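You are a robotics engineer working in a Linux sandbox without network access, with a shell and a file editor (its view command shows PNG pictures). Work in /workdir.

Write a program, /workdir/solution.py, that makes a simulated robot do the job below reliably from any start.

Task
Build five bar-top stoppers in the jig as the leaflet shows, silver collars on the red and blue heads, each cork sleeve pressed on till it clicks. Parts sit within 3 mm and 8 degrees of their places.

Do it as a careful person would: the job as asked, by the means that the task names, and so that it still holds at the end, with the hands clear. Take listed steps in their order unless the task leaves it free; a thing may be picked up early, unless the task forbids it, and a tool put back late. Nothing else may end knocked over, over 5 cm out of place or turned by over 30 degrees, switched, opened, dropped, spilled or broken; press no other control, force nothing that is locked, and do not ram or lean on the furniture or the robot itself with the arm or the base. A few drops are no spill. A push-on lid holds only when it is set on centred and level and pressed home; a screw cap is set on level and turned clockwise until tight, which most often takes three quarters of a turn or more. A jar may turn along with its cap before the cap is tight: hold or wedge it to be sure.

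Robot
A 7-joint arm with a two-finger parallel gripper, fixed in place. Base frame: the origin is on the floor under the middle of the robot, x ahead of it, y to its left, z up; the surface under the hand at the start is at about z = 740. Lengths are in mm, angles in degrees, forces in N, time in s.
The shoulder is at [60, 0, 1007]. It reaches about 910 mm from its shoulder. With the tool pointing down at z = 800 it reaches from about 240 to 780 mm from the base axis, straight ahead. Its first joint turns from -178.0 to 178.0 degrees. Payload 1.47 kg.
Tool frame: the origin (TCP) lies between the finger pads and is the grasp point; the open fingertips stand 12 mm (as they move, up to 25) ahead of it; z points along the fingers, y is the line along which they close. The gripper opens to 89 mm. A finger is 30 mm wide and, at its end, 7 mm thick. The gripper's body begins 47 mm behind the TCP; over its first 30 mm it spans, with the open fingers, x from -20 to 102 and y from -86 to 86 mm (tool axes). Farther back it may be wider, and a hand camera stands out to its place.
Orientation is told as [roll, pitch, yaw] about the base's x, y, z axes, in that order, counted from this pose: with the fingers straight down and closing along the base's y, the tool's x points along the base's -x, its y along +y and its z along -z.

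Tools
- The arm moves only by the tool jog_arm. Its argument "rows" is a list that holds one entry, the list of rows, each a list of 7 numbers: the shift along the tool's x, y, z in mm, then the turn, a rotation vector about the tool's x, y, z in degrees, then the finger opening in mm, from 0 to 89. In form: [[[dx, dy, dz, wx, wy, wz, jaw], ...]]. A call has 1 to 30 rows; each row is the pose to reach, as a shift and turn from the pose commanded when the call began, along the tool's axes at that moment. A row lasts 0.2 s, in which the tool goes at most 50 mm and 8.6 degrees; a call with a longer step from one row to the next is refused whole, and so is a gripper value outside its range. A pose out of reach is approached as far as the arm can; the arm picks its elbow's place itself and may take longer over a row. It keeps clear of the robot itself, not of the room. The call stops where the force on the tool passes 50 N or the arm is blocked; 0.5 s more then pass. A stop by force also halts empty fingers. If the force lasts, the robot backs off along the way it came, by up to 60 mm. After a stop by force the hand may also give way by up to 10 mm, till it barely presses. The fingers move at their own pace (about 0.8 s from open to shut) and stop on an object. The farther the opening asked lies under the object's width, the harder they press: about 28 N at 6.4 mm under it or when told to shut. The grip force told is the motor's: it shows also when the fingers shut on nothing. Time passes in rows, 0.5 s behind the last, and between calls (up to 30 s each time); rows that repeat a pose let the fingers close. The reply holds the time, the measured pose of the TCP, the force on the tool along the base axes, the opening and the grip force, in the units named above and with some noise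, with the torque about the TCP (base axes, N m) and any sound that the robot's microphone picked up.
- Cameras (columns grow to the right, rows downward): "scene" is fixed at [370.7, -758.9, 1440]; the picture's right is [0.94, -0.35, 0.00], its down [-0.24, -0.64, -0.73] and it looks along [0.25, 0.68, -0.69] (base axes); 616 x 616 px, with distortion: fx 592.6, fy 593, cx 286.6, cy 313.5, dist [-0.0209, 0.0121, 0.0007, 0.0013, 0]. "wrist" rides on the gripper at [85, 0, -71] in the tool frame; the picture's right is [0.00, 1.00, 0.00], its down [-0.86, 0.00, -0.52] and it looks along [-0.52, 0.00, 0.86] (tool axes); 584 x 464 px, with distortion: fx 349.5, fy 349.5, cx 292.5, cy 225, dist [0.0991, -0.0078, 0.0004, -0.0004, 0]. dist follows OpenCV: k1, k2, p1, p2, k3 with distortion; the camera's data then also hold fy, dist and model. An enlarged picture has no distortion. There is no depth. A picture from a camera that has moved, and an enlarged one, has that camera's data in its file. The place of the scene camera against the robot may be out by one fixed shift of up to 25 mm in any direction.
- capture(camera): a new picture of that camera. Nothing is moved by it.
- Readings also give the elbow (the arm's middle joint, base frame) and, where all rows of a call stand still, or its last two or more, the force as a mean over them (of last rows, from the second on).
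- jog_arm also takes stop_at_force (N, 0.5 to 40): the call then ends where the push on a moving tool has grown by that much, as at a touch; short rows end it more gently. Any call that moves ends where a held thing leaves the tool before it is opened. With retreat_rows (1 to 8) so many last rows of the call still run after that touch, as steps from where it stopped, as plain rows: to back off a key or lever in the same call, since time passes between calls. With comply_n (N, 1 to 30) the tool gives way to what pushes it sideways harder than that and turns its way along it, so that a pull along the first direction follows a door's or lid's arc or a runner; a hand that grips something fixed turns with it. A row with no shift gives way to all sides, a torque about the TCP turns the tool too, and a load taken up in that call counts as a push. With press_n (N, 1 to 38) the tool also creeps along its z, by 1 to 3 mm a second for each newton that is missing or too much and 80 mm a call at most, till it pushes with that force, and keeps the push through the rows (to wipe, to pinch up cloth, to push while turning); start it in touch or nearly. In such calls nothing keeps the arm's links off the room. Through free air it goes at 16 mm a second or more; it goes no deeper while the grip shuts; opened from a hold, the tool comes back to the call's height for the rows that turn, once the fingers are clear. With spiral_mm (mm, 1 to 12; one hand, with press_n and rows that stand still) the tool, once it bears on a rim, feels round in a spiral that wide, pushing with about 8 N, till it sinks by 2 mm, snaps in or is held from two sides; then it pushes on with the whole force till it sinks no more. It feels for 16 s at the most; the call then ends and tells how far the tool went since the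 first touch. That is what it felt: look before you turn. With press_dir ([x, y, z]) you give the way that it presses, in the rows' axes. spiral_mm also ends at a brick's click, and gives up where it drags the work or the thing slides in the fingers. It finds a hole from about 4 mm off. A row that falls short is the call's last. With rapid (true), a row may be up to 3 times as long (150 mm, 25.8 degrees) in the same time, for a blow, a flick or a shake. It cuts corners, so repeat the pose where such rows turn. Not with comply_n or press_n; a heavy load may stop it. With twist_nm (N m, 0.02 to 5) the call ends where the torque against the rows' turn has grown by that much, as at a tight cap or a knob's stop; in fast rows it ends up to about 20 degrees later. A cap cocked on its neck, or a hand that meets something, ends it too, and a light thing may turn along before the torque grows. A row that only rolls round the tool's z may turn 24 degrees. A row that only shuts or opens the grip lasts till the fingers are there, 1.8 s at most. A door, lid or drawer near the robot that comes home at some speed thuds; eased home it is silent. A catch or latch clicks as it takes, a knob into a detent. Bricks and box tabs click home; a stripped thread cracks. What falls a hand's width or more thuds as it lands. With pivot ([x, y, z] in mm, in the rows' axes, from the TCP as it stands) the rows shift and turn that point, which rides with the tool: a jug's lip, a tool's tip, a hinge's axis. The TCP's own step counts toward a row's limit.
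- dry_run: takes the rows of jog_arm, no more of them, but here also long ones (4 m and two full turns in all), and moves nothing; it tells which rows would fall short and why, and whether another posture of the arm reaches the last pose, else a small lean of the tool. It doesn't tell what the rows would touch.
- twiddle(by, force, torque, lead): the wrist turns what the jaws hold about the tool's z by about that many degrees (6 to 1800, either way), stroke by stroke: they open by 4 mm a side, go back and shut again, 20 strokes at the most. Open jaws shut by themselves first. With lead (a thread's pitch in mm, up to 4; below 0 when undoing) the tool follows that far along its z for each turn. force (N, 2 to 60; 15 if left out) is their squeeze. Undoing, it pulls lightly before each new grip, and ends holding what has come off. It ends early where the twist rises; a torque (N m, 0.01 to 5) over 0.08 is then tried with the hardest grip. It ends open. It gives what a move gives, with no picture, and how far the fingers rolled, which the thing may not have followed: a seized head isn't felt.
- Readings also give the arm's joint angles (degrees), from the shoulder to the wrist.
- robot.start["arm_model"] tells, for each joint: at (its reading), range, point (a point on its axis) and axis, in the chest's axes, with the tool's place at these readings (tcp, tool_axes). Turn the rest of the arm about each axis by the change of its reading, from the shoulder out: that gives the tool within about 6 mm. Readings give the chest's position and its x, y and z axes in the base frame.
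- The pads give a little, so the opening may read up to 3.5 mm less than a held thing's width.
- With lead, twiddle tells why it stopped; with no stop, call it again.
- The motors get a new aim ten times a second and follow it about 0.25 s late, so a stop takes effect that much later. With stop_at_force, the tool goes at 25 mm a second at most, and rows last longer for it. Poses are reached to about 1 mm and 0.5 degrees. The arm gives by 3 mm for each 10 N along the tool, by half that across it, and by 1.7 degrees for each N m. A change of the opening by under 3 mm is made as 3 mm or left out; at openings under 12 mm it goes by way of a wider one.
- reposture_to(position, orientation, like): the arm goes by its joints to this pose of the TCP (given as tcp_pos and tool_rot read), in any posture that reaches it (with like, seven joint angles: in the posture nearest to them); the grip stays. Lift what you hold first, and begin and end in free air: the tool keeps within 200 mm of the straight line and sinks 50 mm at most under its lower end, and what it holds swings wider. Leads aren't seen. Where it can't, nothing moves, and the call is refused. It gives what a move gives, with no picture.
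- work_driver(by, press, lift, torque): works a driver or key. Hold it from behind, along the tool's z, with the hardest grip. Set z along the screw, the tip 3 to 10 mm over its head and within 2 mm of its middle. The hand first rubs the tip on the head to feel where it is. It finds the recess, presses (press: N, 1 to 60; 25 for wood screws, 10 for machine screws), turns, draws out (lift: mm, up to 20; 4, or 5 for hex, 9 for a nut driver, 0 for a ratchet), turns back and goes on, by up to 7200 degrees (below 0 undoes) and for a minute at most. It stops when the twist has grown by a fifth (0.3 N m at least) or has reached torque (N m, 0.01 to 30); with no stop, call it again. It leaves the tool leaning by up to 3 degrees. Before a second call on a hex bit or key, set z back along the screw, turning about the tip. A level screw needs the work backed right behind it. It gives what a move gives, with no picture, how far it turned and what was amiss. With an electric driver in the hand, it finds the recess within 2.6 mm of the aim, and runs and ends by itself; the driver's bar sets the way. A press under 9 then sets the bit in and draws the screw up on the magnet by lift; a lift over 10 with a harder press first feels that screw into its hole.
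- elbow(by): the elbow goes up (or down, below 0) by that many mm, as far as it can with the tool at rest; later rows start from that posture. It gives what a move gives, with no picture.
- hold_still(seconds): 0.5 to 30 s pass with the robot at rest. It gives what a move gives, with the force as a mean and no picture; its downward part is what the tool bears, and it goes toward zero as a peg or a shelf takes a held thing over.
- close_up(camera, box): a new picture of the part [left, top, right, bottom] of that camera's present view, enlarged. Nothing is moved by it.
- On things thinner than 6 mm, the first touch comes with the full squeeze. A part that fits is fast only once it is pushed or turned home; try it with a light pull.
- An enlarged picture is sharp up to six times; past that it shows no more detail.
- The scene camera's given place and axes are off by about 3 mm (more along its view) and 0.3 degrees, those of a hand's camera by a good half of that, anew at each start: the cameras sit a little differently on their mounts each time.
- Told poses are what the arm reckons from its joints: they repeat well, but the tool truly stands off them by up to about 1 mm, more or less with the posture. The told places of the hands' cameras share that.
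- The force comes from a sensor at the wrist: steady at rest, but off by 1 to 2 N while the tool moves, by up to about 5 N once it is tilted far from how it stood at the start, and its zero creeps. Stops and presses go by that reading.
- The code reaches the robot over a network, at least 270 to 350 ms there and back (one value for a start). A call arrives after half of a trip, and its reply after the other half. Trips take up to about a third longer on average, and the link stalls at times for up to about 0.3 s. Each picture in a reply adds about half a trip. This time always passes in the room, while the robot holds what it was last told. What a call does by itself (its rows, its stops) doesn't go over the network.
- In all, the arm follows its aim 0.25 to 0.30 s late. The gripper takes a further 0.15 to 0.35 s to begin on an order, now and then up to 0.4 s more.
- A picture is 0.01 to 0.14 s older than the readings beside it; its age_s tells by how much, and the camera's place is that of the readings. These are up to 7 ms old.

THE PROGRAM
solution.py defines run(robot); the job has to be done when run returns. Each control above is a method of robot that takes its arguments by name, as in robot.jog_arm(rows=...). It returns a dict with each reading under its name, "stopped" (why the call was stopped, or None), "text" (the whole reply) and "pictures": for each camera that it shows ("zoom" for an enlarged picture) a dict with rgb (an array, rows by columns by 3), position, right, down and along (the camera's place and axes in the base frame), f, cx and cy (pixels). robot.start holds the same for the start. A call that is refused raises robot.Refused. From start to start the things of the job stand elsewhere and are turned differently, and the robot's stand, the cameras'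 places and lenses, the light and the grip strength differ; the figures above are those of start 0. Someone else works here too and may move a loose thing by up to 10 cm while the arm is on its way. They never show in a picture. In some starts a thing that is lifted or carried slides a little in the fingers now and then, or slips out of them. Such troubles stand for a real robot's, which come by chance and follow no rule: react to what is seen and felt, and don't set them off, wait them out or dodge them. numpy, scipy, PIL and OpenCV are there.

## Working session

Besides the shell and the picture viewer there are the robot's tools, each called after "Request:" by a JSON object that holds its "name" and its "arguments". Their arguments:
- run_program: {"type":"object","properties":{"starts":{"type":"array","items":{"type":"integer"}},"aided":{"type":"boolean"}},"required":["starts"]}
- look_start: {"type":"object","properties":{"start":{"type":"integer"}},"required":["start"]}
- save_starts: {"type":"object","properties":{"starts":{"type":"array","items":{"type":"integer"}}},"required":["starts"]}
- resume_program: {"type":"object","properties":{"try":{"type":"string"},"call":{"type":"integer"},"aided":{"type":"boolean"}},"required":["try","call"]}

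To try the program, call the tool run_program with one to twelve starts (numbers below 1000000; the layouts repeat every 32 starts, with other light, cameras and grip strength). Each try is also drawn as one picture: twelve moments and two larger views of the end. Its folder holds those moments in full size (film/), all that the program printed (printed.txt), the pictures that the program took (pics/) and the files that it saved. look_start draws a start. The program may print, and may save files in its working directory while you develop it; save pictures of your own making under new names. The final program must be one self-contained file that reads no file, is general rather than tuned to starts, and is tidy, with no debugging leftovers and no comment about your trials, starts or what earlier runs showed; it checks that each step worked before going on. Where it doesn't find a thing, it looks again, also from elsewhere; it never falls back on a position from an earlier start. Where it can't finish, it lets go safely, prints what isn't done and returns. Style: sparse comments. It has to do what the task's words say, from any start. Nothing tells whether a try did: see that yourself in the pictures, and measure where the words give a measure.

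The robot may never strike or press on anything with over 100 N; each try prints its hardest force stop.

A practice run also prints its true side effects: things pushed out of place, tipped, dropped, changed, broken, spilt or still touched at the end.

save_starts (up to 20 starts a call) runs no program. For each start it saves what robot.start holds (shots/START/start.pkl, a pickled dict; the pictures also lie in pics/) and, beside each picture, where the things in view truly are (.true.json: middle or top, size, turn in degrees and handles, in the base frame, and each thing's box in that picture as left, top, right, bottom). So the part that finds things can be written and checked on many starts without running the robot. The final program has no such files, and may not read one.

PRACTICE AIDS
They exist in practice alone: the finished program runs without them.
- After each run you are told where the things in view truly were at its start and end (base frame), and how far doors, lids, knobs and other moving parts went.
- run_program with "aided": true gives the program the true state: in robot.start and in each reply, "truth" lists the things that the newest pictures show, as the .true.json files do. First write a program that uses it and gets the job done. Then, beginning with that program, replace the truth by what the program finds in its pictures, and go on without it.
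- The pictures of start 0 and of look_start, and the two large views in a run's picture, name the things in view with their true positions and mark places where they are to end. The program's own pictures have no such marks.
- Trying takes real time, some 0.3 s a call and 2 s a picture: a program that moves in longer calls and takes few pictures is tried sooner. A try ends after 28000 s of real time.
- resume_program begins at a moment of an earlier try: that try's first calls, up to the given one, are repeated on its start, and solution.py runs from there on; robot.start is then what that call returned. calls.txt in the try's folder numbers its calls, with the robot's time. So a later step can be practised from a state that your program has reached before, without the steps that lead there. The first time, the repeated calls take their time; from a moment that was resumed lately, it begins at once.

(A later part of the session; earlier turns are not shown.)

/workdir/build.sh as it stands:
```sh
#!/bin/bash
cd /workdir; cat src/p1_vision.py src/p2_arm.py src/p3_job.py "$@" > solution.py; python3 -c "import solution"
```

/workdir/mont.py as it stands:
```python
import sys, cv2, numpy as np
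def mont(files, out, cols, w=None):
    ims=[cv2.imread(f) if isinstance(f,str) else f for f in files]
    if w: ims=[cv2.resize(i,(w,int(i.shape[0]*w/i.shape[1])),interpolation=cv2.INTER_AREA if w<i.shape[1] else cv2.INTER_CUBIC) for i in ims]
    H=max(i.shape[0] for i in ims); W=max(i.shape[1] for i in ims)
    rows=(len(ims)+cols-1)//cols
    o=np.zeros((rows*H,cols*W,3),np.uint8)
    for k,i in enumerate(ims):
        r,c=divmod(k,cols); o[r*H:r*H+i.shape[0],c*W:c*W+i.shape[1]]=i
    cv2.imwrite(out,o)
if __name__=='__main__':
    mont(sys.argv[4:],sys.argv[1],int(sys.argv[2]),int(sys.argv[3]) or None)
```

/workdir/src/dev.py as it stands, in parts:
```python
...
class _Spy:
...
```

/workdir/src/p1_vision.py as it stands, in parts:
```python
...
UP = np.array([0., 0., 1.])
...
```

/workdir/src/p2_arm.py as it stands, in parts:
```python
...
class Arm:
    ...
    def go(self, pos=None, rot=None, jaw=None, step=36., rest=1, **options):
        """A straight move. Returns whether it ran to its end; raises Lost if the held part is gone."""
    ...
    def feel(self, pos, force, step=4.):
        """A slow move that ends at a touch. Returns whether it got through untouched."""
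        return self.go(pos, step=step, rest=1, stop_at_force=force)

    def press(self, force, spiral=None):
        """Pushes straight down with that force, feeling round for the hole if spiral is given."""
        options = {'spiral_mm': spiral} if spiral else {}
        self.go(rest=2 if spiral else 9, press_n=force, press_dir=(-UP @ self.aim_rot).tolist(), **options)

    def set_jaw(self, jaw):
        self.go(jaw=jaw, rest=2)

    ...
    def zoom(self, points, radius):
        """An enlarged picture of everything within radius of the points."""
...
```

```bash
cd /workdir && cat runs/008_start0/trace.txt | cut -c1-250 | sed -n '32,200p' | sed -e 's/ j\[[^]]*\]//' ; ls runs/008_start0/pics | grep png | tr '\n' ' '
```

```text
  [26] t52.1 jog_  p[613.0, 236.3, 788.3] r[0.3, 0.1, -157.0] F[0.3, -0.2, 0.3] o9.0 g28.2  
grasp (<head green [612.87 236.65 742.99] ax[0. 0. 1.] s0.70>, view) -> <head green [-0.11 -0.34 45.18] ax[ 0.    0.01 -1.  ] s0.81>
  [27] t54.5 jog_  p[613.3, 236.5, 865.6] r[0.3, 0.2, -157.0] F[0.3, 0.0, 0.1] o9.0 g28.3  
  [28] t58.7 jog_  p[635.2, -197.3, 863.7] r[-0.1, 0.1, -179.8] F[0.2, -0.2, 0.0] o9.0 g27.7  
  [29] close_up 
    match@29 <head green [ 635.05 -197.44  819.46] ax[ 0.01 -0.    1.  ] s0.91> d[-0.46  0.04  0.74]
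sight (<head green [-0.11 -0.34 45.18] ax[ 0.    0.01 -1.  ] s0.81>, <nest green [ 634.54 -196.93  753.84]>) -> (<head green [-0.57 -0.37 44.45] ax[ 0.01  0.   -1.  ] s0.91>, [ 634.01 -196.85  753.84])
  [30] t61.6 jog_  p[633.6, -196.8, 809.5] r[0.1, 0.6, 179.7] F[0.5, 0.0, 0.4] o9.0 g27.7  
  [31] t64.0 jog_ {'stop_at_force': 5} p[633.8, -197.1, 801.3] r[0.1, 0.6, 179.7] F[0.0, -0.3, 0.3] o9.0 g28.0 stopped in row 8: the force on the tool changed by as much a 
  [32] t73.7 jog_ {'press_n': 10, 'spiral_mm': 3} p[634.7, -196.6, 798.5] r[0.1, -0.9, 179.7] F[0.1, -0.4, 0.2] o9.0 g27.9 stopped in row 3: it sank and bears again, or is held from t {'mean force': [-0.06, -0.02, 8.35
  [33] t75.7 jog_  p[634.8, -196.8, 798.5] r[0.1, -0.9, 179.7] F[0.3, -0.2, 0.0] o17.9 g0.1  
insert (<head green [-0.11 -0.34 45.18] ax[ 0.    0.01 -1.  ] s0.81>, <nest green [ 634.54 -196.93  753.84]>) -> None
  [34] t77.4 jog_  p[635.5, -197.2, 845.0] r[0.1, -0.8, 179.7] F[0.3, -0.1, 0.1] o17.9 g0.0  
  [35] t79.4 jog_  p[630.4, -196.9, 846.5] r[0.0, 10.1, -180.0] F[0.4, 0.2, 0.5] o88.3 g0.1  
  [36] close_up 
    match@36 <head green [ 634.9  -196.9   753.93] ax[-0. -0.  1.] s0.88> d[0.36 0.03 0.09]
check (<nest green [ 634.54 -196.93  753.84]>, head) -> <head green [ 634.9  -196.9   753.93] ax[-0. -0.  1.] s0.88>
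add (<nest green [ 634.54 -196.93  753.84]>, head) -> None
  [37] t82.5 jog_  p[516.0, -76.9, 843.8] r[-0.2, 0.0, 170.5] F[0.4, 0.0, 0.2] o88.3 g0.1  
  [38] capture 
locate (collar, gold, [ 634.54 -196.93  753.84]) -> (<collar gold [516.41 -77.07 740.03] ax[0. 0. 1.] s0.86>, view)
plan_grasp (<collar gold [516.41 -77.07 740.03] ax[0. 0. 1.] s0.86>, view) -> ([516.41 -77.07 765.89], <yaw -70 tilt 0.0>, 40.0)
  [39] t88.2 jog_  p[516.4, -76.9, 843.3] r[-0.2, 0.0, 110.4] F[0.7, -0.2, 0.5] o39.7 g0.1  
  [40] t92.0 jog_ {'stop_at_force': 4} p[516.5, -76.9, 781.7] r[-0.2, 0.0, 110.4] F[0.2, -0.1, 0.2] o39.7 g0.1  
  [41] close_up 
    match@41 <collar gold [516.46 -77.22 739.93] ax[0. 0. 1.] s0.91> d[ 0.04 -0.16 -0.11]
  [42] t93.8 jog_  p[516.6, -76.9, 781.9] r[-0.2, 0.0, 110.4] F[0.2, 0.0, 0.2] o39.7 g0.1  
  [43] t96.0 jog_ {'stop_at_force': 3.5} p[516.7, -77.2, 766.0] r[-0.2, 0.0, 110.4] F[0.4, -0.3, 0.3] o39.7 g0.0  
  [44] t98.7 jog_  p[516.6, -77.3, 766.2] r[0.0, 0.1, 110.4] F[0.5, 0.0, 0.5] o25.9 g27.6  
grasp (<collar gold [516.41 -77.07 740.03] ax[0. 0. 1.] s0.86>, view) -> <collar gold [-0.17  0.11 26.36] ax[ 0.  0. -1.] s0.91>
  [45] t101.1 jog_  p[516.8, -77.8, 845.9] r[-0.1, 0.1, 110.4] F[0.2, 0.0, 0.1] o25.9 g27.8  
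  [46] t104.6 jog_  p[634.8, -196.7, 845.7] r[0.1, -0.1, 179.8] F[0.5, 0.1, 0.4] o25.9 g27.0  
  [47] close_up 
    match@47 <collar gold [ 633.64 -197.05  819.39] ax[0.01 0.   1.  ] s0.93> d[-1.34  0.41  0.02]
    match@47 <head green [ 634.68 -197.    753.95] ax[-0. -0.  1.] s0.86> d[-0.22 -0.11  0.02]
sight (<collar gold [-0.17  0.11 26.36] ax[ 0.  0. -1.] s0.91>, <nest green [ 634.54 -196.93  753.84]>) -> (<collar gold [-1.51 -0.3  26.34] ax[ 0.01 -0.   -1.  ] s0.93>, [ 634.68 -197.    771.84])
  [48] t107.0 jog_  p[636.4, -197.2, 829.7] r[0.3, 0.3, -179.7] F[0.3, 0.4, 0.3] o25.9 g27.3  
  [49] t109.3 jog_ {'stop_at_force': 5} p[636.0, -197.2, 821.7] r[0.3, 0.3, -179.7] F[0.2, 0.0, 0.3] o25.9 g27.0 stopped in row 7: the force on the tool changed by as much a 
  [50] t115.3 jog_ {'press_n': 10, 'spiral_mm': 3} p[635.8, -196.9, 796.8] r[-0.1, 0.5, -179.7] F[0.1, 0.5, 1.0] o25.6 g27.0 stopped in row 3: it sank and bears again, or is held from t {'mean force': [-0.96, 0.43, 6.01
  [51] t117.5 jog_  p[635.8, -197.0, 796.8] r[-0.1, 0.5, -179.7] F[0.3, 0.3, 0.1] o34.9 g0.1  
insert (<collar gold [-0.17  0.11 26.36] ax[ 0.  0. -1.] s0.91>, <nest green [ 634.54 -196.93  753.84]>) -> None
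  [52] t119.3 jog_  p[636.5, -197.0, 844.7] r[-0.1, 0.5, -179.6] F[-0.1, 0.0, 0.0] o34.9 g0.2  
  [53] t121.3 jog_  p[629.9, -196.6, 847.2] r[0.2, 10.0, 179.9] F[0.2, -0.2, 0.8] o89.0 g0.2  
  [54] close_up 
    match@54 <collar gold [ 634.84 -197.36  772.19] ax[0. 0. 1.] s0.88> d[-0.07 -0.47  0.35]
check (<nest green [ 634.54 -196.93  753.84]>, collar) -> <collar gold [ 634.84 -197.36  772.19] ax[0. 0. 1.] s0.88>
add (<nest green [ 634.54 -196.93  753.84]>, collar) -> None
  [55] t124.7 jog_  p[565.7, -385.9, 844.1] r[-0.3, -0.1, 142.9] F[0.2, 0.3, 0.5] o89.0 g0.0  
  [56] capture 
locate (sleeve, cork, [ 634.54 -196.93  753.84]) -> (<sleeve cork [ 564.1  -385.09  743.22] ax[0. 0. 1.] s0.96>, view)
plan_grasp (<sleeve cork [ 564.1  -385.09  743.22] ax[0. 0. 1.] s0.96>, view) -> ([ 564.1  -385.09  773.12], <yaw -7 tilt 0.0>, 34.0)
  [57] t128.6 jog_  p[564.9, -384.8, 844.2] r[-0.2, 0.1, 172.7] F[0.3, -0.3, 0.1] o33.9 g0.0  
  [58] t131.5 jog_ {'stop_at_force': 4} p[564.0, -385.7, 801.8] r[-0.2, 0.0, 172.7] F[0.7, -0.2, 0.5] o33.9 g0.0  
  [59] close_up 
    match@59 <sleeve cork [ 563.3  -385.43  742.73] ax[0. 0. 1.] s0.96> d[-0.81 -0.34 -0.48]
  [60] t133.2 jog_  p[563.2, -385.5, 802.2] r[0.3, 0.0, 172.6] F[0.4, 0.0, 0.4] o33.9 g0.0  
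  [61] t136.0 jog_ {'stop_at_force': 3.5} p[563.4, -385.5, 772.3] r[0.3, -0.1, 172.6] F[0.5, 0.1, 0.5] o33.9 g0.1  
  [62] t138.7 jog_  p[563.4, -385.5, 772.5] r[0.3, -0.1, 172.6] F[0.5, 0.1, 0.5] o19.2 g27.9  
grasp (<sleeve cork [ 564.1  -385.09  743.22] ax[0. 0. 1.] s0.96>, view) -> <sleeve cork [-0.06 -0.22 29.77] ax[-0.    0.01 -1.  ] s0.96>
  [63] t141.1 jog_  p[563.2, -385.6, 850.2] r[0.3, 0.0, 172.6] F[0.5, 0.0, 0.3] o19.2 g28.1  
  [64] t143.9 jog_  p[635.3, -197.4, 850.0] r[0.0, 0.0, 179.7] F[0.3, 0.0, 0.2] o19.2 g27.7  
  [65] close_up 
    match@65 <sleeve cork [ 634.74 -197.26  820.17] ax[-0.01 -0.    1.  ] s0.94> d[-1.15  0.29 -0.33]
    match@65 <head green [ 634.98 -196.92  753.96] ax[-0. -0.  1.] s0.92> d[ 0.08 -0.02  0.03]
sight (<sleeve cork [-0.06 -0.22 29.77] ax[-0.    0.01 -1.  ] s0.96>, <nest green [ 634.54 -196.93  753.84]>) -> (<sleeve cork [-1.21 -0.5  30.1 ] ax[-0.01  0.01 -1.  ] s0.94>, [ 634.98 -196.92  779.84])
  [66] t146.2 jog_  p[636.4, -197.5, 834.2] r[-0.2, -0.4, -179.9] F[0.1, -0.1, 0.6] o19.2 g27.9  
  [67] t148.7 jog_ {'stop_at_force': 5} p[637.5, -197.1, 826.4] r[-0.2, -0.4, -179.8] F[0.0, 0.1, 1.4] o19.2 g28.2 stopped in row 7: the force on the tool changed by as much a 
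  [68] t166.2 jog_ {'press_n': 10, 'spiral_mm': 3} p[638.3, -195.8, 826.5] r[0.1, -0.7, -179.3] F[0.2, -2.0, 8.2] o19.2 g28.1  {'mean force': [-0.09, -0.21, 8.43], 'the tool went since the first touch': [0.7, 1.6, 0.0]
  [69] t168.8 jog_ {'stop_at_force': 15} p[639.0, -196.1, 826.5] r[0.2, -0.6, 179.8] F[0.1, -0.1, 1.3] o19.2 g27.9 stopped in row 9: the force on the tool changed by as much a 
  [70] t172.7 jog_ {'stop_at_force': 25} p[643.0, -197.0, 825.7] r[0.5, 0.1, 179.9] F[-0.2, 0.0, 1.6] o19.5 g27.9 stopped in row 15: the force on the tool changed by as much  
  [71] t178.1 jog_ {'stop_at_force': 38} p[643.3, -197.1, 806.2] r[0.7, 1.2, 179.9] F[6.8, 0.3, 12.0] o19.2 g28.0  
  [72] t180.8 jog_  p[643.7, -197.2, 806.7] r[0.7, 1.2, 179.9] F[0.6, -0.2, 0.3] o28.5 g0.0  
insert (<sleeve cork [-0.06 -0.22 29.77] ax[-0.    0.01 -1.  ] s0.96>, <nest green [ 634.54 -196.93  753.84]>) -> None
  [73] t182.6 jog_  p[637.2, -197.8, 834.4] r[0.3, 0.3, 179.9] F[0.2, -0.2, 0.5] o28.5 g0.1  
  [74] t184.6 jog_  p[630.6, -197.0, 846.8] r[0.5, 9.8, 179.8] F[0.6, 0.0, 1.1] o89.0 g0.0  
  [75] close_up 
    match@75 <sleeve cork [ 635.65 -201.46  779.79] ax[-0.    0.02  1.  ] s0.42> d[ 0.75 -4.56 -0.05]
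check (<nest green [ 634.54 -196.93  753.84]>, sleeve) -> None
add (<nest green [ 634.54 -196.93  753.84]>, sleeve) !! Stuck('check failed')
  [76] t186.7 jog_  p[630.6, -197.0, 846.8] r[0.4, 9.8, 179.8] F[0.6, 0.0, 1.0] o89.0 g0.0  
  [77] t188.6 jog_  p[630.3, -197.1, 946.5] r[0.4, 9.8, 179.8] F[0.6, 0.1, 0.7] o89.0 g0.1  
  [78] capture 
000_scene.png 000_wrist.png 002_wrist.png 005_wrist.png 007_wrist.png 009_wrist.png 012_wrist.png 015_wrist.png 017_wrist.png 020_wrist.png 022_wrist.png 025_wrist.png 029_zoom.png 037_zoom.png 047_zoom.png 049_wrist.png 053_zoom.png 061_zoom.png 070_zoom.png 073_wrist.png 077_zoom.png 085_zoom.png 097_zoom.png 101_wrist.png 
```

```bash
cd /workdir && ls runs/008_start0/film; python3 mont.py o.png 2 480 runs/008_start0/pics/{061_zoom,085_zoom,097_zoom,101_wrist}.png
```

```text
00_0s.png
01_11s.png
02_29s.png
03_52s.png
04_64s.png
05_79s.png
06_94s.png
07_107s.png
08_122s.png
09_144s.png
10_178s.png
11_189s.png
```

View /workdir/o.png

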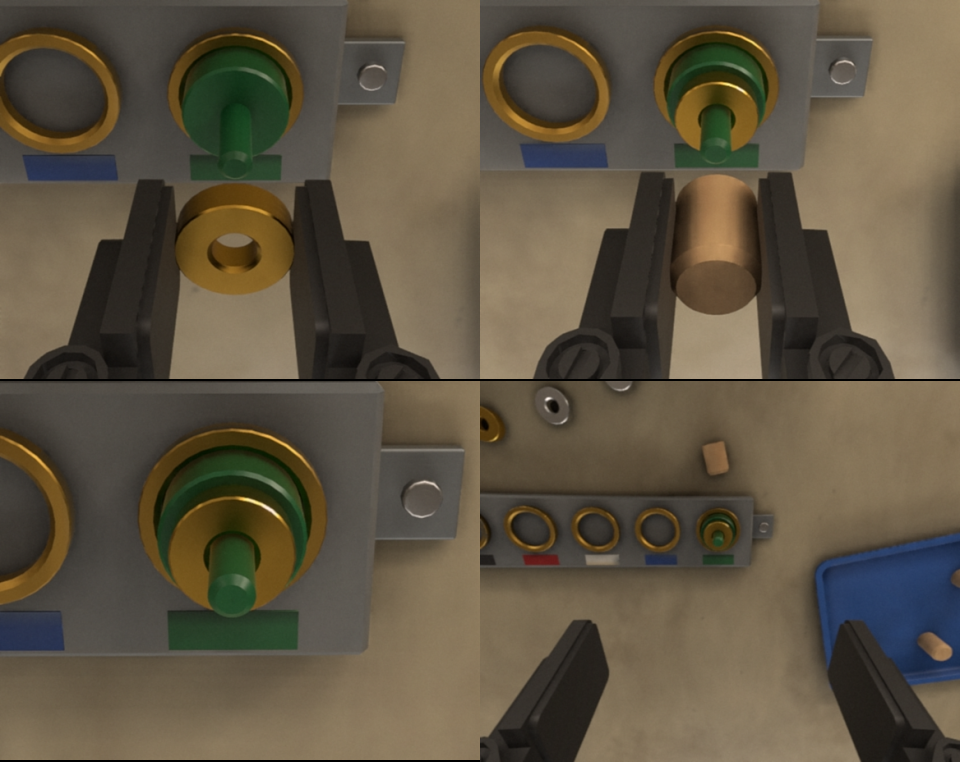

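```bash
cd /workdir && cat > src/exp.py <<'EOF'


def resumed(robot, jaw):
    global _LOG
    _LOG = open('trace.txt', 'w', buffering=1)
    spy = _Spy(robot)
    spy.start = {**robot.hold_still(seconds=0.5), 'pictures': {'wrist': robot.capture(camera='wrist')['pictures']['wrist']}}
    arm = Arm(spy); arm.jaw = jaw
    return arm
EOF
cat > e.py <<'EOF'
def run(robot):
    arm = resumed(robot, 12)
    base = np.array([636.2, -197.4, 833.])
    for dx, dy in ((0,0), (-1,0), (-2,0), (-3,0), (1,0), (2,0), (-1,-1), (-1,1), (-1,-2), (-1,2)):
        p = base + [dx, dy, 0]
        arm.go(p, step=10); a = arm.pos
        arm.feel(p - UP * 24, 3, step=1.5)
        print(dx, dy, a, arm.pos, 'foot', round(arm.pos[2] - 30.1, 1), arm.force, arm.stopped is not None)
        arm.go(np.r_[arm.aim[:2], 833.], step=5)
EOF
./build.sh src/dev.py src/exp.py e.py
```

```text
(no output)
```

Request:
{"name": "resume_program", "arguments": {"try": "runs/008_start0", "call": 66}}

```text
start 0: the program ran to its end; ended at 206 s after 32 calls; force stops 0; side effects: bartop sleeve blue is still touched; picture: runs/009_start0/film.png
truly, at the start (base frame, mm): stopper head middle [667.0, 296.0, 766.0], turned -67.0 degrees; stopper collar middle [517.0, -76.0, 744.0], turned -47.0 degrees; stopper head middle [638.0, 181.0, 766.0], turned -67.0 degrees; stopper collar middle [762.0, -116.0, 744.0], turned 36.0 degrees; stopper head middle [589.0, 295.0, 766.0], turned -67.0 degrees; stopper collar middle [781.0, -7.0, 744.0], turned 73.0 degrees; stopper head middle [692.0, 237.0, 766.0], turned -67.0 degrees; stopper collar middle [737.0, -59.0, 744.0], turned 133.0 degrees; stopper head middle [613.0, 238.0, 766.0], turned -67.0 degrees; stopper collar middle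 [721.0, 0.0, 744.0], turned -89.0 degrees; cork sleeve middle [489.0, -371.0, 756.0], turned -77.0 degrees; cork sleeve middle [502.0, -432.0, 756.0], turned -77.0 degrees; cork sleeve middle [516.0, -492.0, 756.0], turned -77.0 degrees; cork sleeve middle [565.0, -385.0, 756.0], turned -77.0 degrees; cork sleeve middle [580.0, -447.0, 756.0], turned -77.0 degrees; head tray middle [646.0, 252.0, 747.0], turned -67.0 degrees
truly, at the end (base frame, mm): stopper collar middle [635.0, -196.0, 776.0], turned 18.0 degrees; stopper collar middle [762.0, -116.0, 744.0], turned 36.0 degrees; stopper collar middle [781.0, -7.0, 744.0], turned 73.0 degrees; stopper head middle [635.0, -196.0, 776.0], turned -87.0 degrees; cork sleeve middle [489.0, -371.0, 756.0], turned -77.0 degrees; cork sleeve middle [502.0, -432.0, 756.0], turned -77.0 degrees; cork sleeve middle [516.0, -492.0, 756.0], turned -77.0 degrees; cork sleeve middle [637.0, -195.0, 817.0], turned -70.0 degrees; cork sleeve middle [580.0, -447.0, 756.0], turned -77.0 degrees; sleeve tray middle [537.0, -424.0, 747.0], turned -77.0 degrees; leaflet middle [935.0, -81.0, 873.0], turned -89.0 degrees
0 0 [ 636.5 -197.2  832.9] [ 637.  -197.2  826.6] foot 796.5 [0.7 0.4 1. ] True
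-1 0 [ 635.2 -197.8  832.6] [ 635.3 -197.5  825.3] foot 795.2 [0.  0.1 1. ] True
-2 0 [ 634.3 -197.2  833.8] [ 634.2 -197.6  824. ] foot 793.9 [0.4 0.3 0.6] True
-3 0 [ 633.  -197.3  833.4] [ 634.1 -197.3  824.2] foot 794.1 [ 0.5 -0.2  0.9] True
1 0 [ 636.6 -197.6  832.4] [ 637.  -197.9  826.6] foot 796.5 [ 0.5 -0.1  1. ] True
2 0 [ 638.3 -197.2  833. ] [ 638.3 -197.   826.6] foot 796.5 [ 0.2 -0.4  1.2] True
-1 -1 [ 635.1 -198.2  832.8] [ 635.3 -198.1  825.3] foot 795.2 [0.6 0.1 0.8] True
-1 1 [ 634.6 -196.6  833.1] [ 634.7 -197.   824.5] foot 794.4 [ 0.1 -0.2  0.9] True
-1 -2 [ 635.  -198.9  833. ] [ 635.3 -199.   826. ] foot 795.9 [0.4 0.2 1.3] True
-1 2 [ 635.6 -195.9  833.2] [ 635.2 -196.1  825. ] foot 794.9 [ 0.5 -0.1  0.5] True
```

```bash
cd /workdir && cat > e.py <<'EOF'
def run(robot):
    arm = resumed(robot, 12)
    p = np.array([634.1, -197.1, 833.])
    arm.go(p, step=10); arm.go(p)
    arm.feel(p - UP * 24, 3, step=1.5)
    for f in (6, 10, 15, 20, 26, 32, 38):
        arm.press(f)
    arm.zoom([arm.pos - 15 * UP], 45)
    arm.set_jaw(30)
    arm.go(arm.aim + 35 * UP, step=10)
    arm.set_jaw(89)
    arm.zoom([np.array([635, -197, 780.])], 45)
EOF
./build.sh src/dev.py src/exp.py e.py
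```

```text
(no output)
```

Request:
{"name": "resume_program", "arguments": {"try": "runs/008_start0", "call": 66}}

```text
start 0: the program ran to its end; ended at 184 s after 17 calls; force stops 0; side effects: none; picture: runs/010_start0/film.png
truly, at the start (base frame, mm): stopper head middle [667.0, 296.0, 766.0], turned -67.0 degrees; stopper collar middle [517.0, -76.0, 744.0], turned -47.0 degrees; stopper head middle [638.0, 181.0, 766.0], turned -67.0 degrees; stopper collar middle [762.0, -116.0, 744.0], turned 36.0 degrees; stopper head middle [589.0, 295.0, 766.0], turned -67.0 degrees; stopper collar middle [781.0, -7.0, 744.0], turned 73.0 degrees; stopper head middle [692.0, 237.0, 766.0], turned -67.0 degrees; stopper collar middle [737.0, -59.0, 744.0], turned 133.0 degrees; stopper head middle [613.0, 238.0, 766.0], turned -67.0 degrees; stopper collar middle [721.0, 0.0, 744.0], turned -89.0 degrees; cork sleeve middle [489.0, -371.0, 756.0], turned -77.0 degrees; cork sleeve middle [502.0, -432.0, 756.0], turned -77.0 degrees; cork sleeve middle [516.0, -492.0, 756.0], turned -77.0 degrees; cork sleeve middle [565.0, -385.0, 756.0], turned -77.0 degrees; cork sleeve middle [580.0, -447.0, 756.0], turned -77.0 degrees; head tray middle [646.0, 252.0, 747.0], turned -67.0 degrees
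truly, at the end (base frame, mm): stopper collar middle [635.0, -196.0, 776.0], turned 15.0 degrees; stopper collar middle [762.0, -116.0, 744.0], turned 36.0 degrees; stopper collar middle [781.0, -7.0, 744.0], turned 73.0 degrees; stopper head middle [635.0, -196.0, 776.0], turned -89.0 degrees; cork sleeve middle [489.0, -371.0, 756.0], turned -77.0 degrees; cork sleeve middle [502.0, -432.0, 756.0], turned -77.0 degrees; cork sleeve middle [516.0, -492.0, 756.0], turned -77.0 degrees; cork sleeve middle [635.0, -196.0, 793.0], turned -71.0 degrees; cork sleeve middle [580.0, -447.0, 756.0], turned -77.0 degrees; sleeve tray middle [537.0, -424.0, 747.0], turned -77.0 degrees; leaflet middle [935.0, -81.0, 873.0], turned -89.0 degrees
```

```bash
cd /workdir && cat > tr.sh <<'EOF'
#!/bin/bash
# usage: tr.sh runNumber [sed range]
f=$(ls -d runs/$1*)/trace.txt; sed -n "${2:-1,9999}p" $f | sed -e 's/ j\[[^]]*\]//' -e 's/stopped in row [0-9]*: the force on the tool changed.\{0,16\}/TOUCH/' -e 's/stop_at_force/saf/' -e "s/'//g" -e 's/, /,/g' -e 's/  */ /g' | cut -c1-${3:-230}
EOF
chmod +x tr.sh; ./tr.sh 010
```

```text
 [1] t149.6 jog_ p[634.7,-196.5,833.1] r[-0.2,-0.4,-179.9] F[0.3,0.0,0.9] o19.2 g28.1 
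 [2] t150.9 jog_ p[634.0,-197.6,833.4] r[-0.2,-0.4,-179.9] F[0.1,0.0,0.7] o19.2 g28.1 
 [3] t153.6 jog_ {saf: 3} p[634.7,-197.2,824.3] r[-0.2,-0.4,-179.9] F[0.2,-0.1,1.1] o19.2 g28.6 TOUCH
 [4] t156.7 jog_ {press_n: 6} p[634.3,-197.3,809.8] r[-0.2,-0.5,-179.8] F[-0.7,0.7,1.9] o19.2 g27.7 {mean force: [-0.26,0.18,1.84]}
 [5] t159.6 jog_ {press_n: 10} p[634.6,-197.2,809.3] r[-0.1,-0.5,-179.8] F[-5.2,1.5,10.9] o19.2 g27.7 {mean force: [-4.18,1.25,9.27]}
 [6] t162.6 jog_ {press_n: 15} p[634.5,-197.1,808.5] r[-0.1,-0.6,-179.8] F[-6.8,1.5,14.5] o19.2 g28.1 {mean force: [-6.77,1.55,14.14],heard: snap}
 [7] t165.5 jog_ {press_n: 20} p[634.7,-197.1,808.4] r[-0.1,-0.6,-179.8] F[-9.7,2.1,19.4] o19.2 g27.4 {mean force: [-9.68,2.08,19.55]}
 [8] t168.5 jog_ {press_n: 26} p[635.0,-197.1,808.3] r[0.0,-0.3,-179.9] F[-12.0,2.4,26.4] o19.5 g27.5 {mean force: [-11.54,2.36,25.37]}
 [9] t171.5 jog_ {press_n: 32} p[636.3,-197.3,808.2] r[0.0,0.0,-179.8] F[-13.4,2.9,32.1] o19.5 g27.7 {mean force: [-13.27,2.99,31.36]}
 [10] t174.6 jog_ {press_n: 38} p[637.9,-196.8,804.9] r[0.1,0.4,-179.8] F[-14.0,3.9,38.6] o19.2 g28.1 {mean force: [-13.31,3.46,36.28]}
 [11] close_up 
 [12] t178.1 jog_ p[637.7,-196.8,805.2] r[-0.1,-0.1,-179.8] F[0.8,-0.5,1.0] o29.4 g0.1 
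 [13] t180.2 jog_ p[634.8,-197.6,815.5] r[-0.2,-0.5,-179.8] F[0.3,-0.1,0.0] o29.4 g0.1 
 [14] t182.8 jog_ p[634.8,-197.6,815.3] r[-0.2,-0.5,-179.8] F[0.4,-0.1,0.1] o89.0 g0.1 
 [15] close_up 
```

```bash
cd /workdir && cat > e.py <<'EOF'
def run(robot):
    arm = resumed(robot, 12)
    p = np.array([634.1, -197.1, 833.])
    arm.go(p, step=10); arm.go(p)
    arm.feel(p - UP * 24, 3, step=1.5)
    def show(r): print('\n'.join(l for l in r['text'].split('\n') if not l.startswith(('chest','elbow','joint'))).replace('\n',' | '))
    show(robot.jog_arm(rows=[[[0,0,0,0,0,0,12]]*10], press_n=8))
    show(robot.jog_arm(rows=[[[0,0,0,0,0,0,12]]*10], press_n=20, comply_n=2))
    show(robot.hold_still(seconds=1))
    show(robot.jog_arm(rows=[[[0,0,0,0,0,0,12]]*10], press_n=35, comply_n=2))
    show(robot.hold_still(seconds=1))
    show(robot.jog_arm(rows=[[[0,0,0,0,0,0,12]]*3]))
    show(robot.jog_arm(rows=[[[0,0,-4,0,0,0,12]]*3]))
    show(robot.jog_arm(rows=[[[0,0,-4,0,0,0,12]]*3]))
    show(robot.jog_arm(rows=[[[0,0,0,0,0,0,30]]*3]))
    show(robot.jog_arm(rows=[[[0,0,-10,0,0,0,30],[0,0,-20,0,0,0,30],[0,0,-30,0,0,0,30],[0,0,-30,0,0,0,30]]]))
EOF
./build.sh src/dev.py src/exp.py e.py; grep -n "\[1[23]\]" runs/010_start0/trace.txt; tail -8 runs/010_start0/calls.txt
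```

```text
12:  [12] t178.1 jog_  p[637.7, -196.8, 805.2] r[-0.1, -0.1, -179.8] F[0.8, -0.5, 1.0] o29.4 g0.1 j[-48, 44, 37, 90, -31, 56, -1]  
13:  [13] t180.2 jog_  p[634.8, -197.6, 815.5] r[-0.2, -0.5, -179.8] F[0.3, -0.1, 0.0] o29.4 g0.1 j[-48, 43, 37, 90, -29, 57, -2]  
76 168.5 s jog_arm
77 171.5 s jog_arm
78 174.6 s jog_arm
79 175.1 s close_up
80 178.1 s jog_arm
81 180.2 s jog_arm
82 182.8 s jog_arm
83 183.2 s close_up
```

Request:
{"name": "resume_program", "arguments": {"try": "runs/008_start0", "call": 66}}

```text
start 0: the program ran to its end; ended at 176 s after 15 calls; force stops 0; side effects: none; picture: runs/011_start0/film.png
truly, at the start (base frame, mm): stopper head middle [667.0, 296.0, 766.0], turned -67.0 degrees; stopper collar middle [517.0, -76.0, 744.0], turned -47.0 degrees; stopper head middle [638.0, 181.0, 766.0], turned -67.0 degrees; stopper collar middle [762.0, -116.0, 744.0], turned 36.0 degrees; stopper head middle [589.0, 295.0, 766.0], turned -67.0 degrees; stopper collar middle [781.0, -7.0, 744.0], turned 73.0 degrees; stopper head middle [692.0, 237.0, 766.0], turned -67.0 degrees; stopper collar middle [737.0, -59.0, 744.0], turned 133.0 degrees; stopper head middle [613.0, 238.0, 766.0], turned -67.0 degrees; stopper collar middle [721.0, 0.0, 744.0], turned -89.0 degrees; cork sleeve middle [489.0, -371.0, 756.0], turned -77.0 degrees; cork sleeve middle [502.0, -432.0, 756.0], turned -77.0 degrees; cork sleeve middle [516.0, -492.0, 756.0], turned -77.0 degrees; cork sleeve middle [565.0, -385.0, 756.0], turned -77.0 degrees; cork sleeve middle [580.0, -447.0, 756.0], turned -77.0 degrees; head tray middle [646.0, 252.0, 747.0], turned -67.0 degrees
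truly, at the end (base frame, mm): stopper collar middle [635.0, -196.0, 776.0], turned 15.0 degrees; stopper collar middle [762.0, -116.0, 744.0], turned 36.0 degrees; stopper collar middle [781.0, -7.0, 744.0], turned 73.0 degrees; stopper head middle [635.0, -196.0, 776.0], turned -88.0 degrees; cork sleeve middle [489.0, -371.0, 756.0], turned -77.0 degrees; cork sleeve middle [502.0, -432.0, 756.0], turned -77.0 degrees; cork sleeve middle [516.0, -492.0, 756.0], turned -77.0 degrees; cork sleeve middle [635.0, -196.0, 793.0], turned -70.0 degrees; cork sleeve middle [580.0, -447.0, 756.0], turned -77.0 degrees; sleeve tray middle [537.0, -424.0, 747.0], turned -77.0 degrees; leaflet middle [935.0, -81.0, 873.0], turned -89.0 degrees
t: 156.7 | tcp_pos: [634.5, -197.2, 809.5] | tool_rot: [-0.1, -0.4, -179.8] | force: [-3.0, 0.7, 7.7] | mean force: [-1.03, 0.34, 3.51] | wrist_torque: [0.04, 0.16, 0.0] | opening: 19.2 | grip_force: 27.7
t: 159.7 | tcp_pos: [633.3, -196.9, 808.4] | tool_rot: [0.1, 0.4, -179.8] | force: [-0.4, 0.6, 18.6] | mean force: [-2.96, 0.69, 17.54] | wrist_torque: [0.01, 0.14, 0.0] | opening: 19.2 | grip_force: 27.7 | heard: snap
t: 161.6 | tcp_pos: [633.3, -196.9, 808.4] | tool_rot: [0.1, 0.4, -179.8] | force: [-0.3, 0.3, 18.6] | mean force: [-0.38, 0.26, 18.6] | wrist_torque: [0.03, 0.12, 0.01] | opening: 19.2 | grip_force: 28.1
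t: 164.5 | tcp_pos: [633.6, -196.8, 807.9] | tool_rot: [0.3, 1.0, -179.8] | force: [-1.5, 0.5, 34.6] | mean force: [-2.75, 0.9, 32.64] | wrist_torque: [0.1, 0.08, 0.01] | opening: 19.2 | grip_force: 28.0
t: 166.4 | tcp_pos: [633.6, -196.9, 807.9] | tool_rot: [0.3, 1.0, -179.8] | force: [-1.4, 0.6, 34.6] | mean force: [-1.62, 0.72, 34.64] | wrist_torque: [0.07, 0.09, 0.01] | opening: 19.2 | grip_force: 27.5
t: 168.0 | tcp_pos: [633.6, -196.9, 807.9] | tool_rot: [0.3, 1.0, -179.8] | force: [-1.4, 0.8, 34.4] | mean force: [-1.58, 0.76, 34.62] | wrist_torque: [0.09, 0.08, 0.01] | opening: 19.2 | grip_force: 27.7
t: 169.6 | tcp_pos: [633.1, -196.8, 808.0] | tool_rot: [0.3, 1.2, -179.8] | force: [2.2, -0.1, 29.0] | mean force: [2.37, -0.24, 29.02] | wrist_torque: [0.03, -0.04, 0.0] | opening: 19.2 | grip_force: 28.1
t: 171.1 | tcp_pos: [632.8, -196.6, 808.1] | tool_rot: [0.2, 1.0, -179.8] | force: [3.4, -0.4, 23.4] | mean force: [3.85, -0.48, 23.22] | wrist_torque: [0.02, -0.12, 0.0] | opening: 19.2 | grip_force: 28.1
t: 173.8 | tcp_pos: [632.8, -196.6, 807.6] | tool_rot: [0.2, 1.1, -179.8] | force: [0.6, -0.4, 0.5] | mean force: [0.46, -0.21, 1.08] | wrist_torque: [0.06, 0.08, 0.0] | opening: 29.4 | grip_force: 0.0
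t: 175.6 | tcp_pos: [625.4, -195.1, 820.4] | tool_rot: [0.1, -0.7, 179.7] | force: [0.4, 0.0, 0.5] | wrist_torque: [0.0, 0.05, 0.0] | opening: 29.4 | grip_force: 0.0
```

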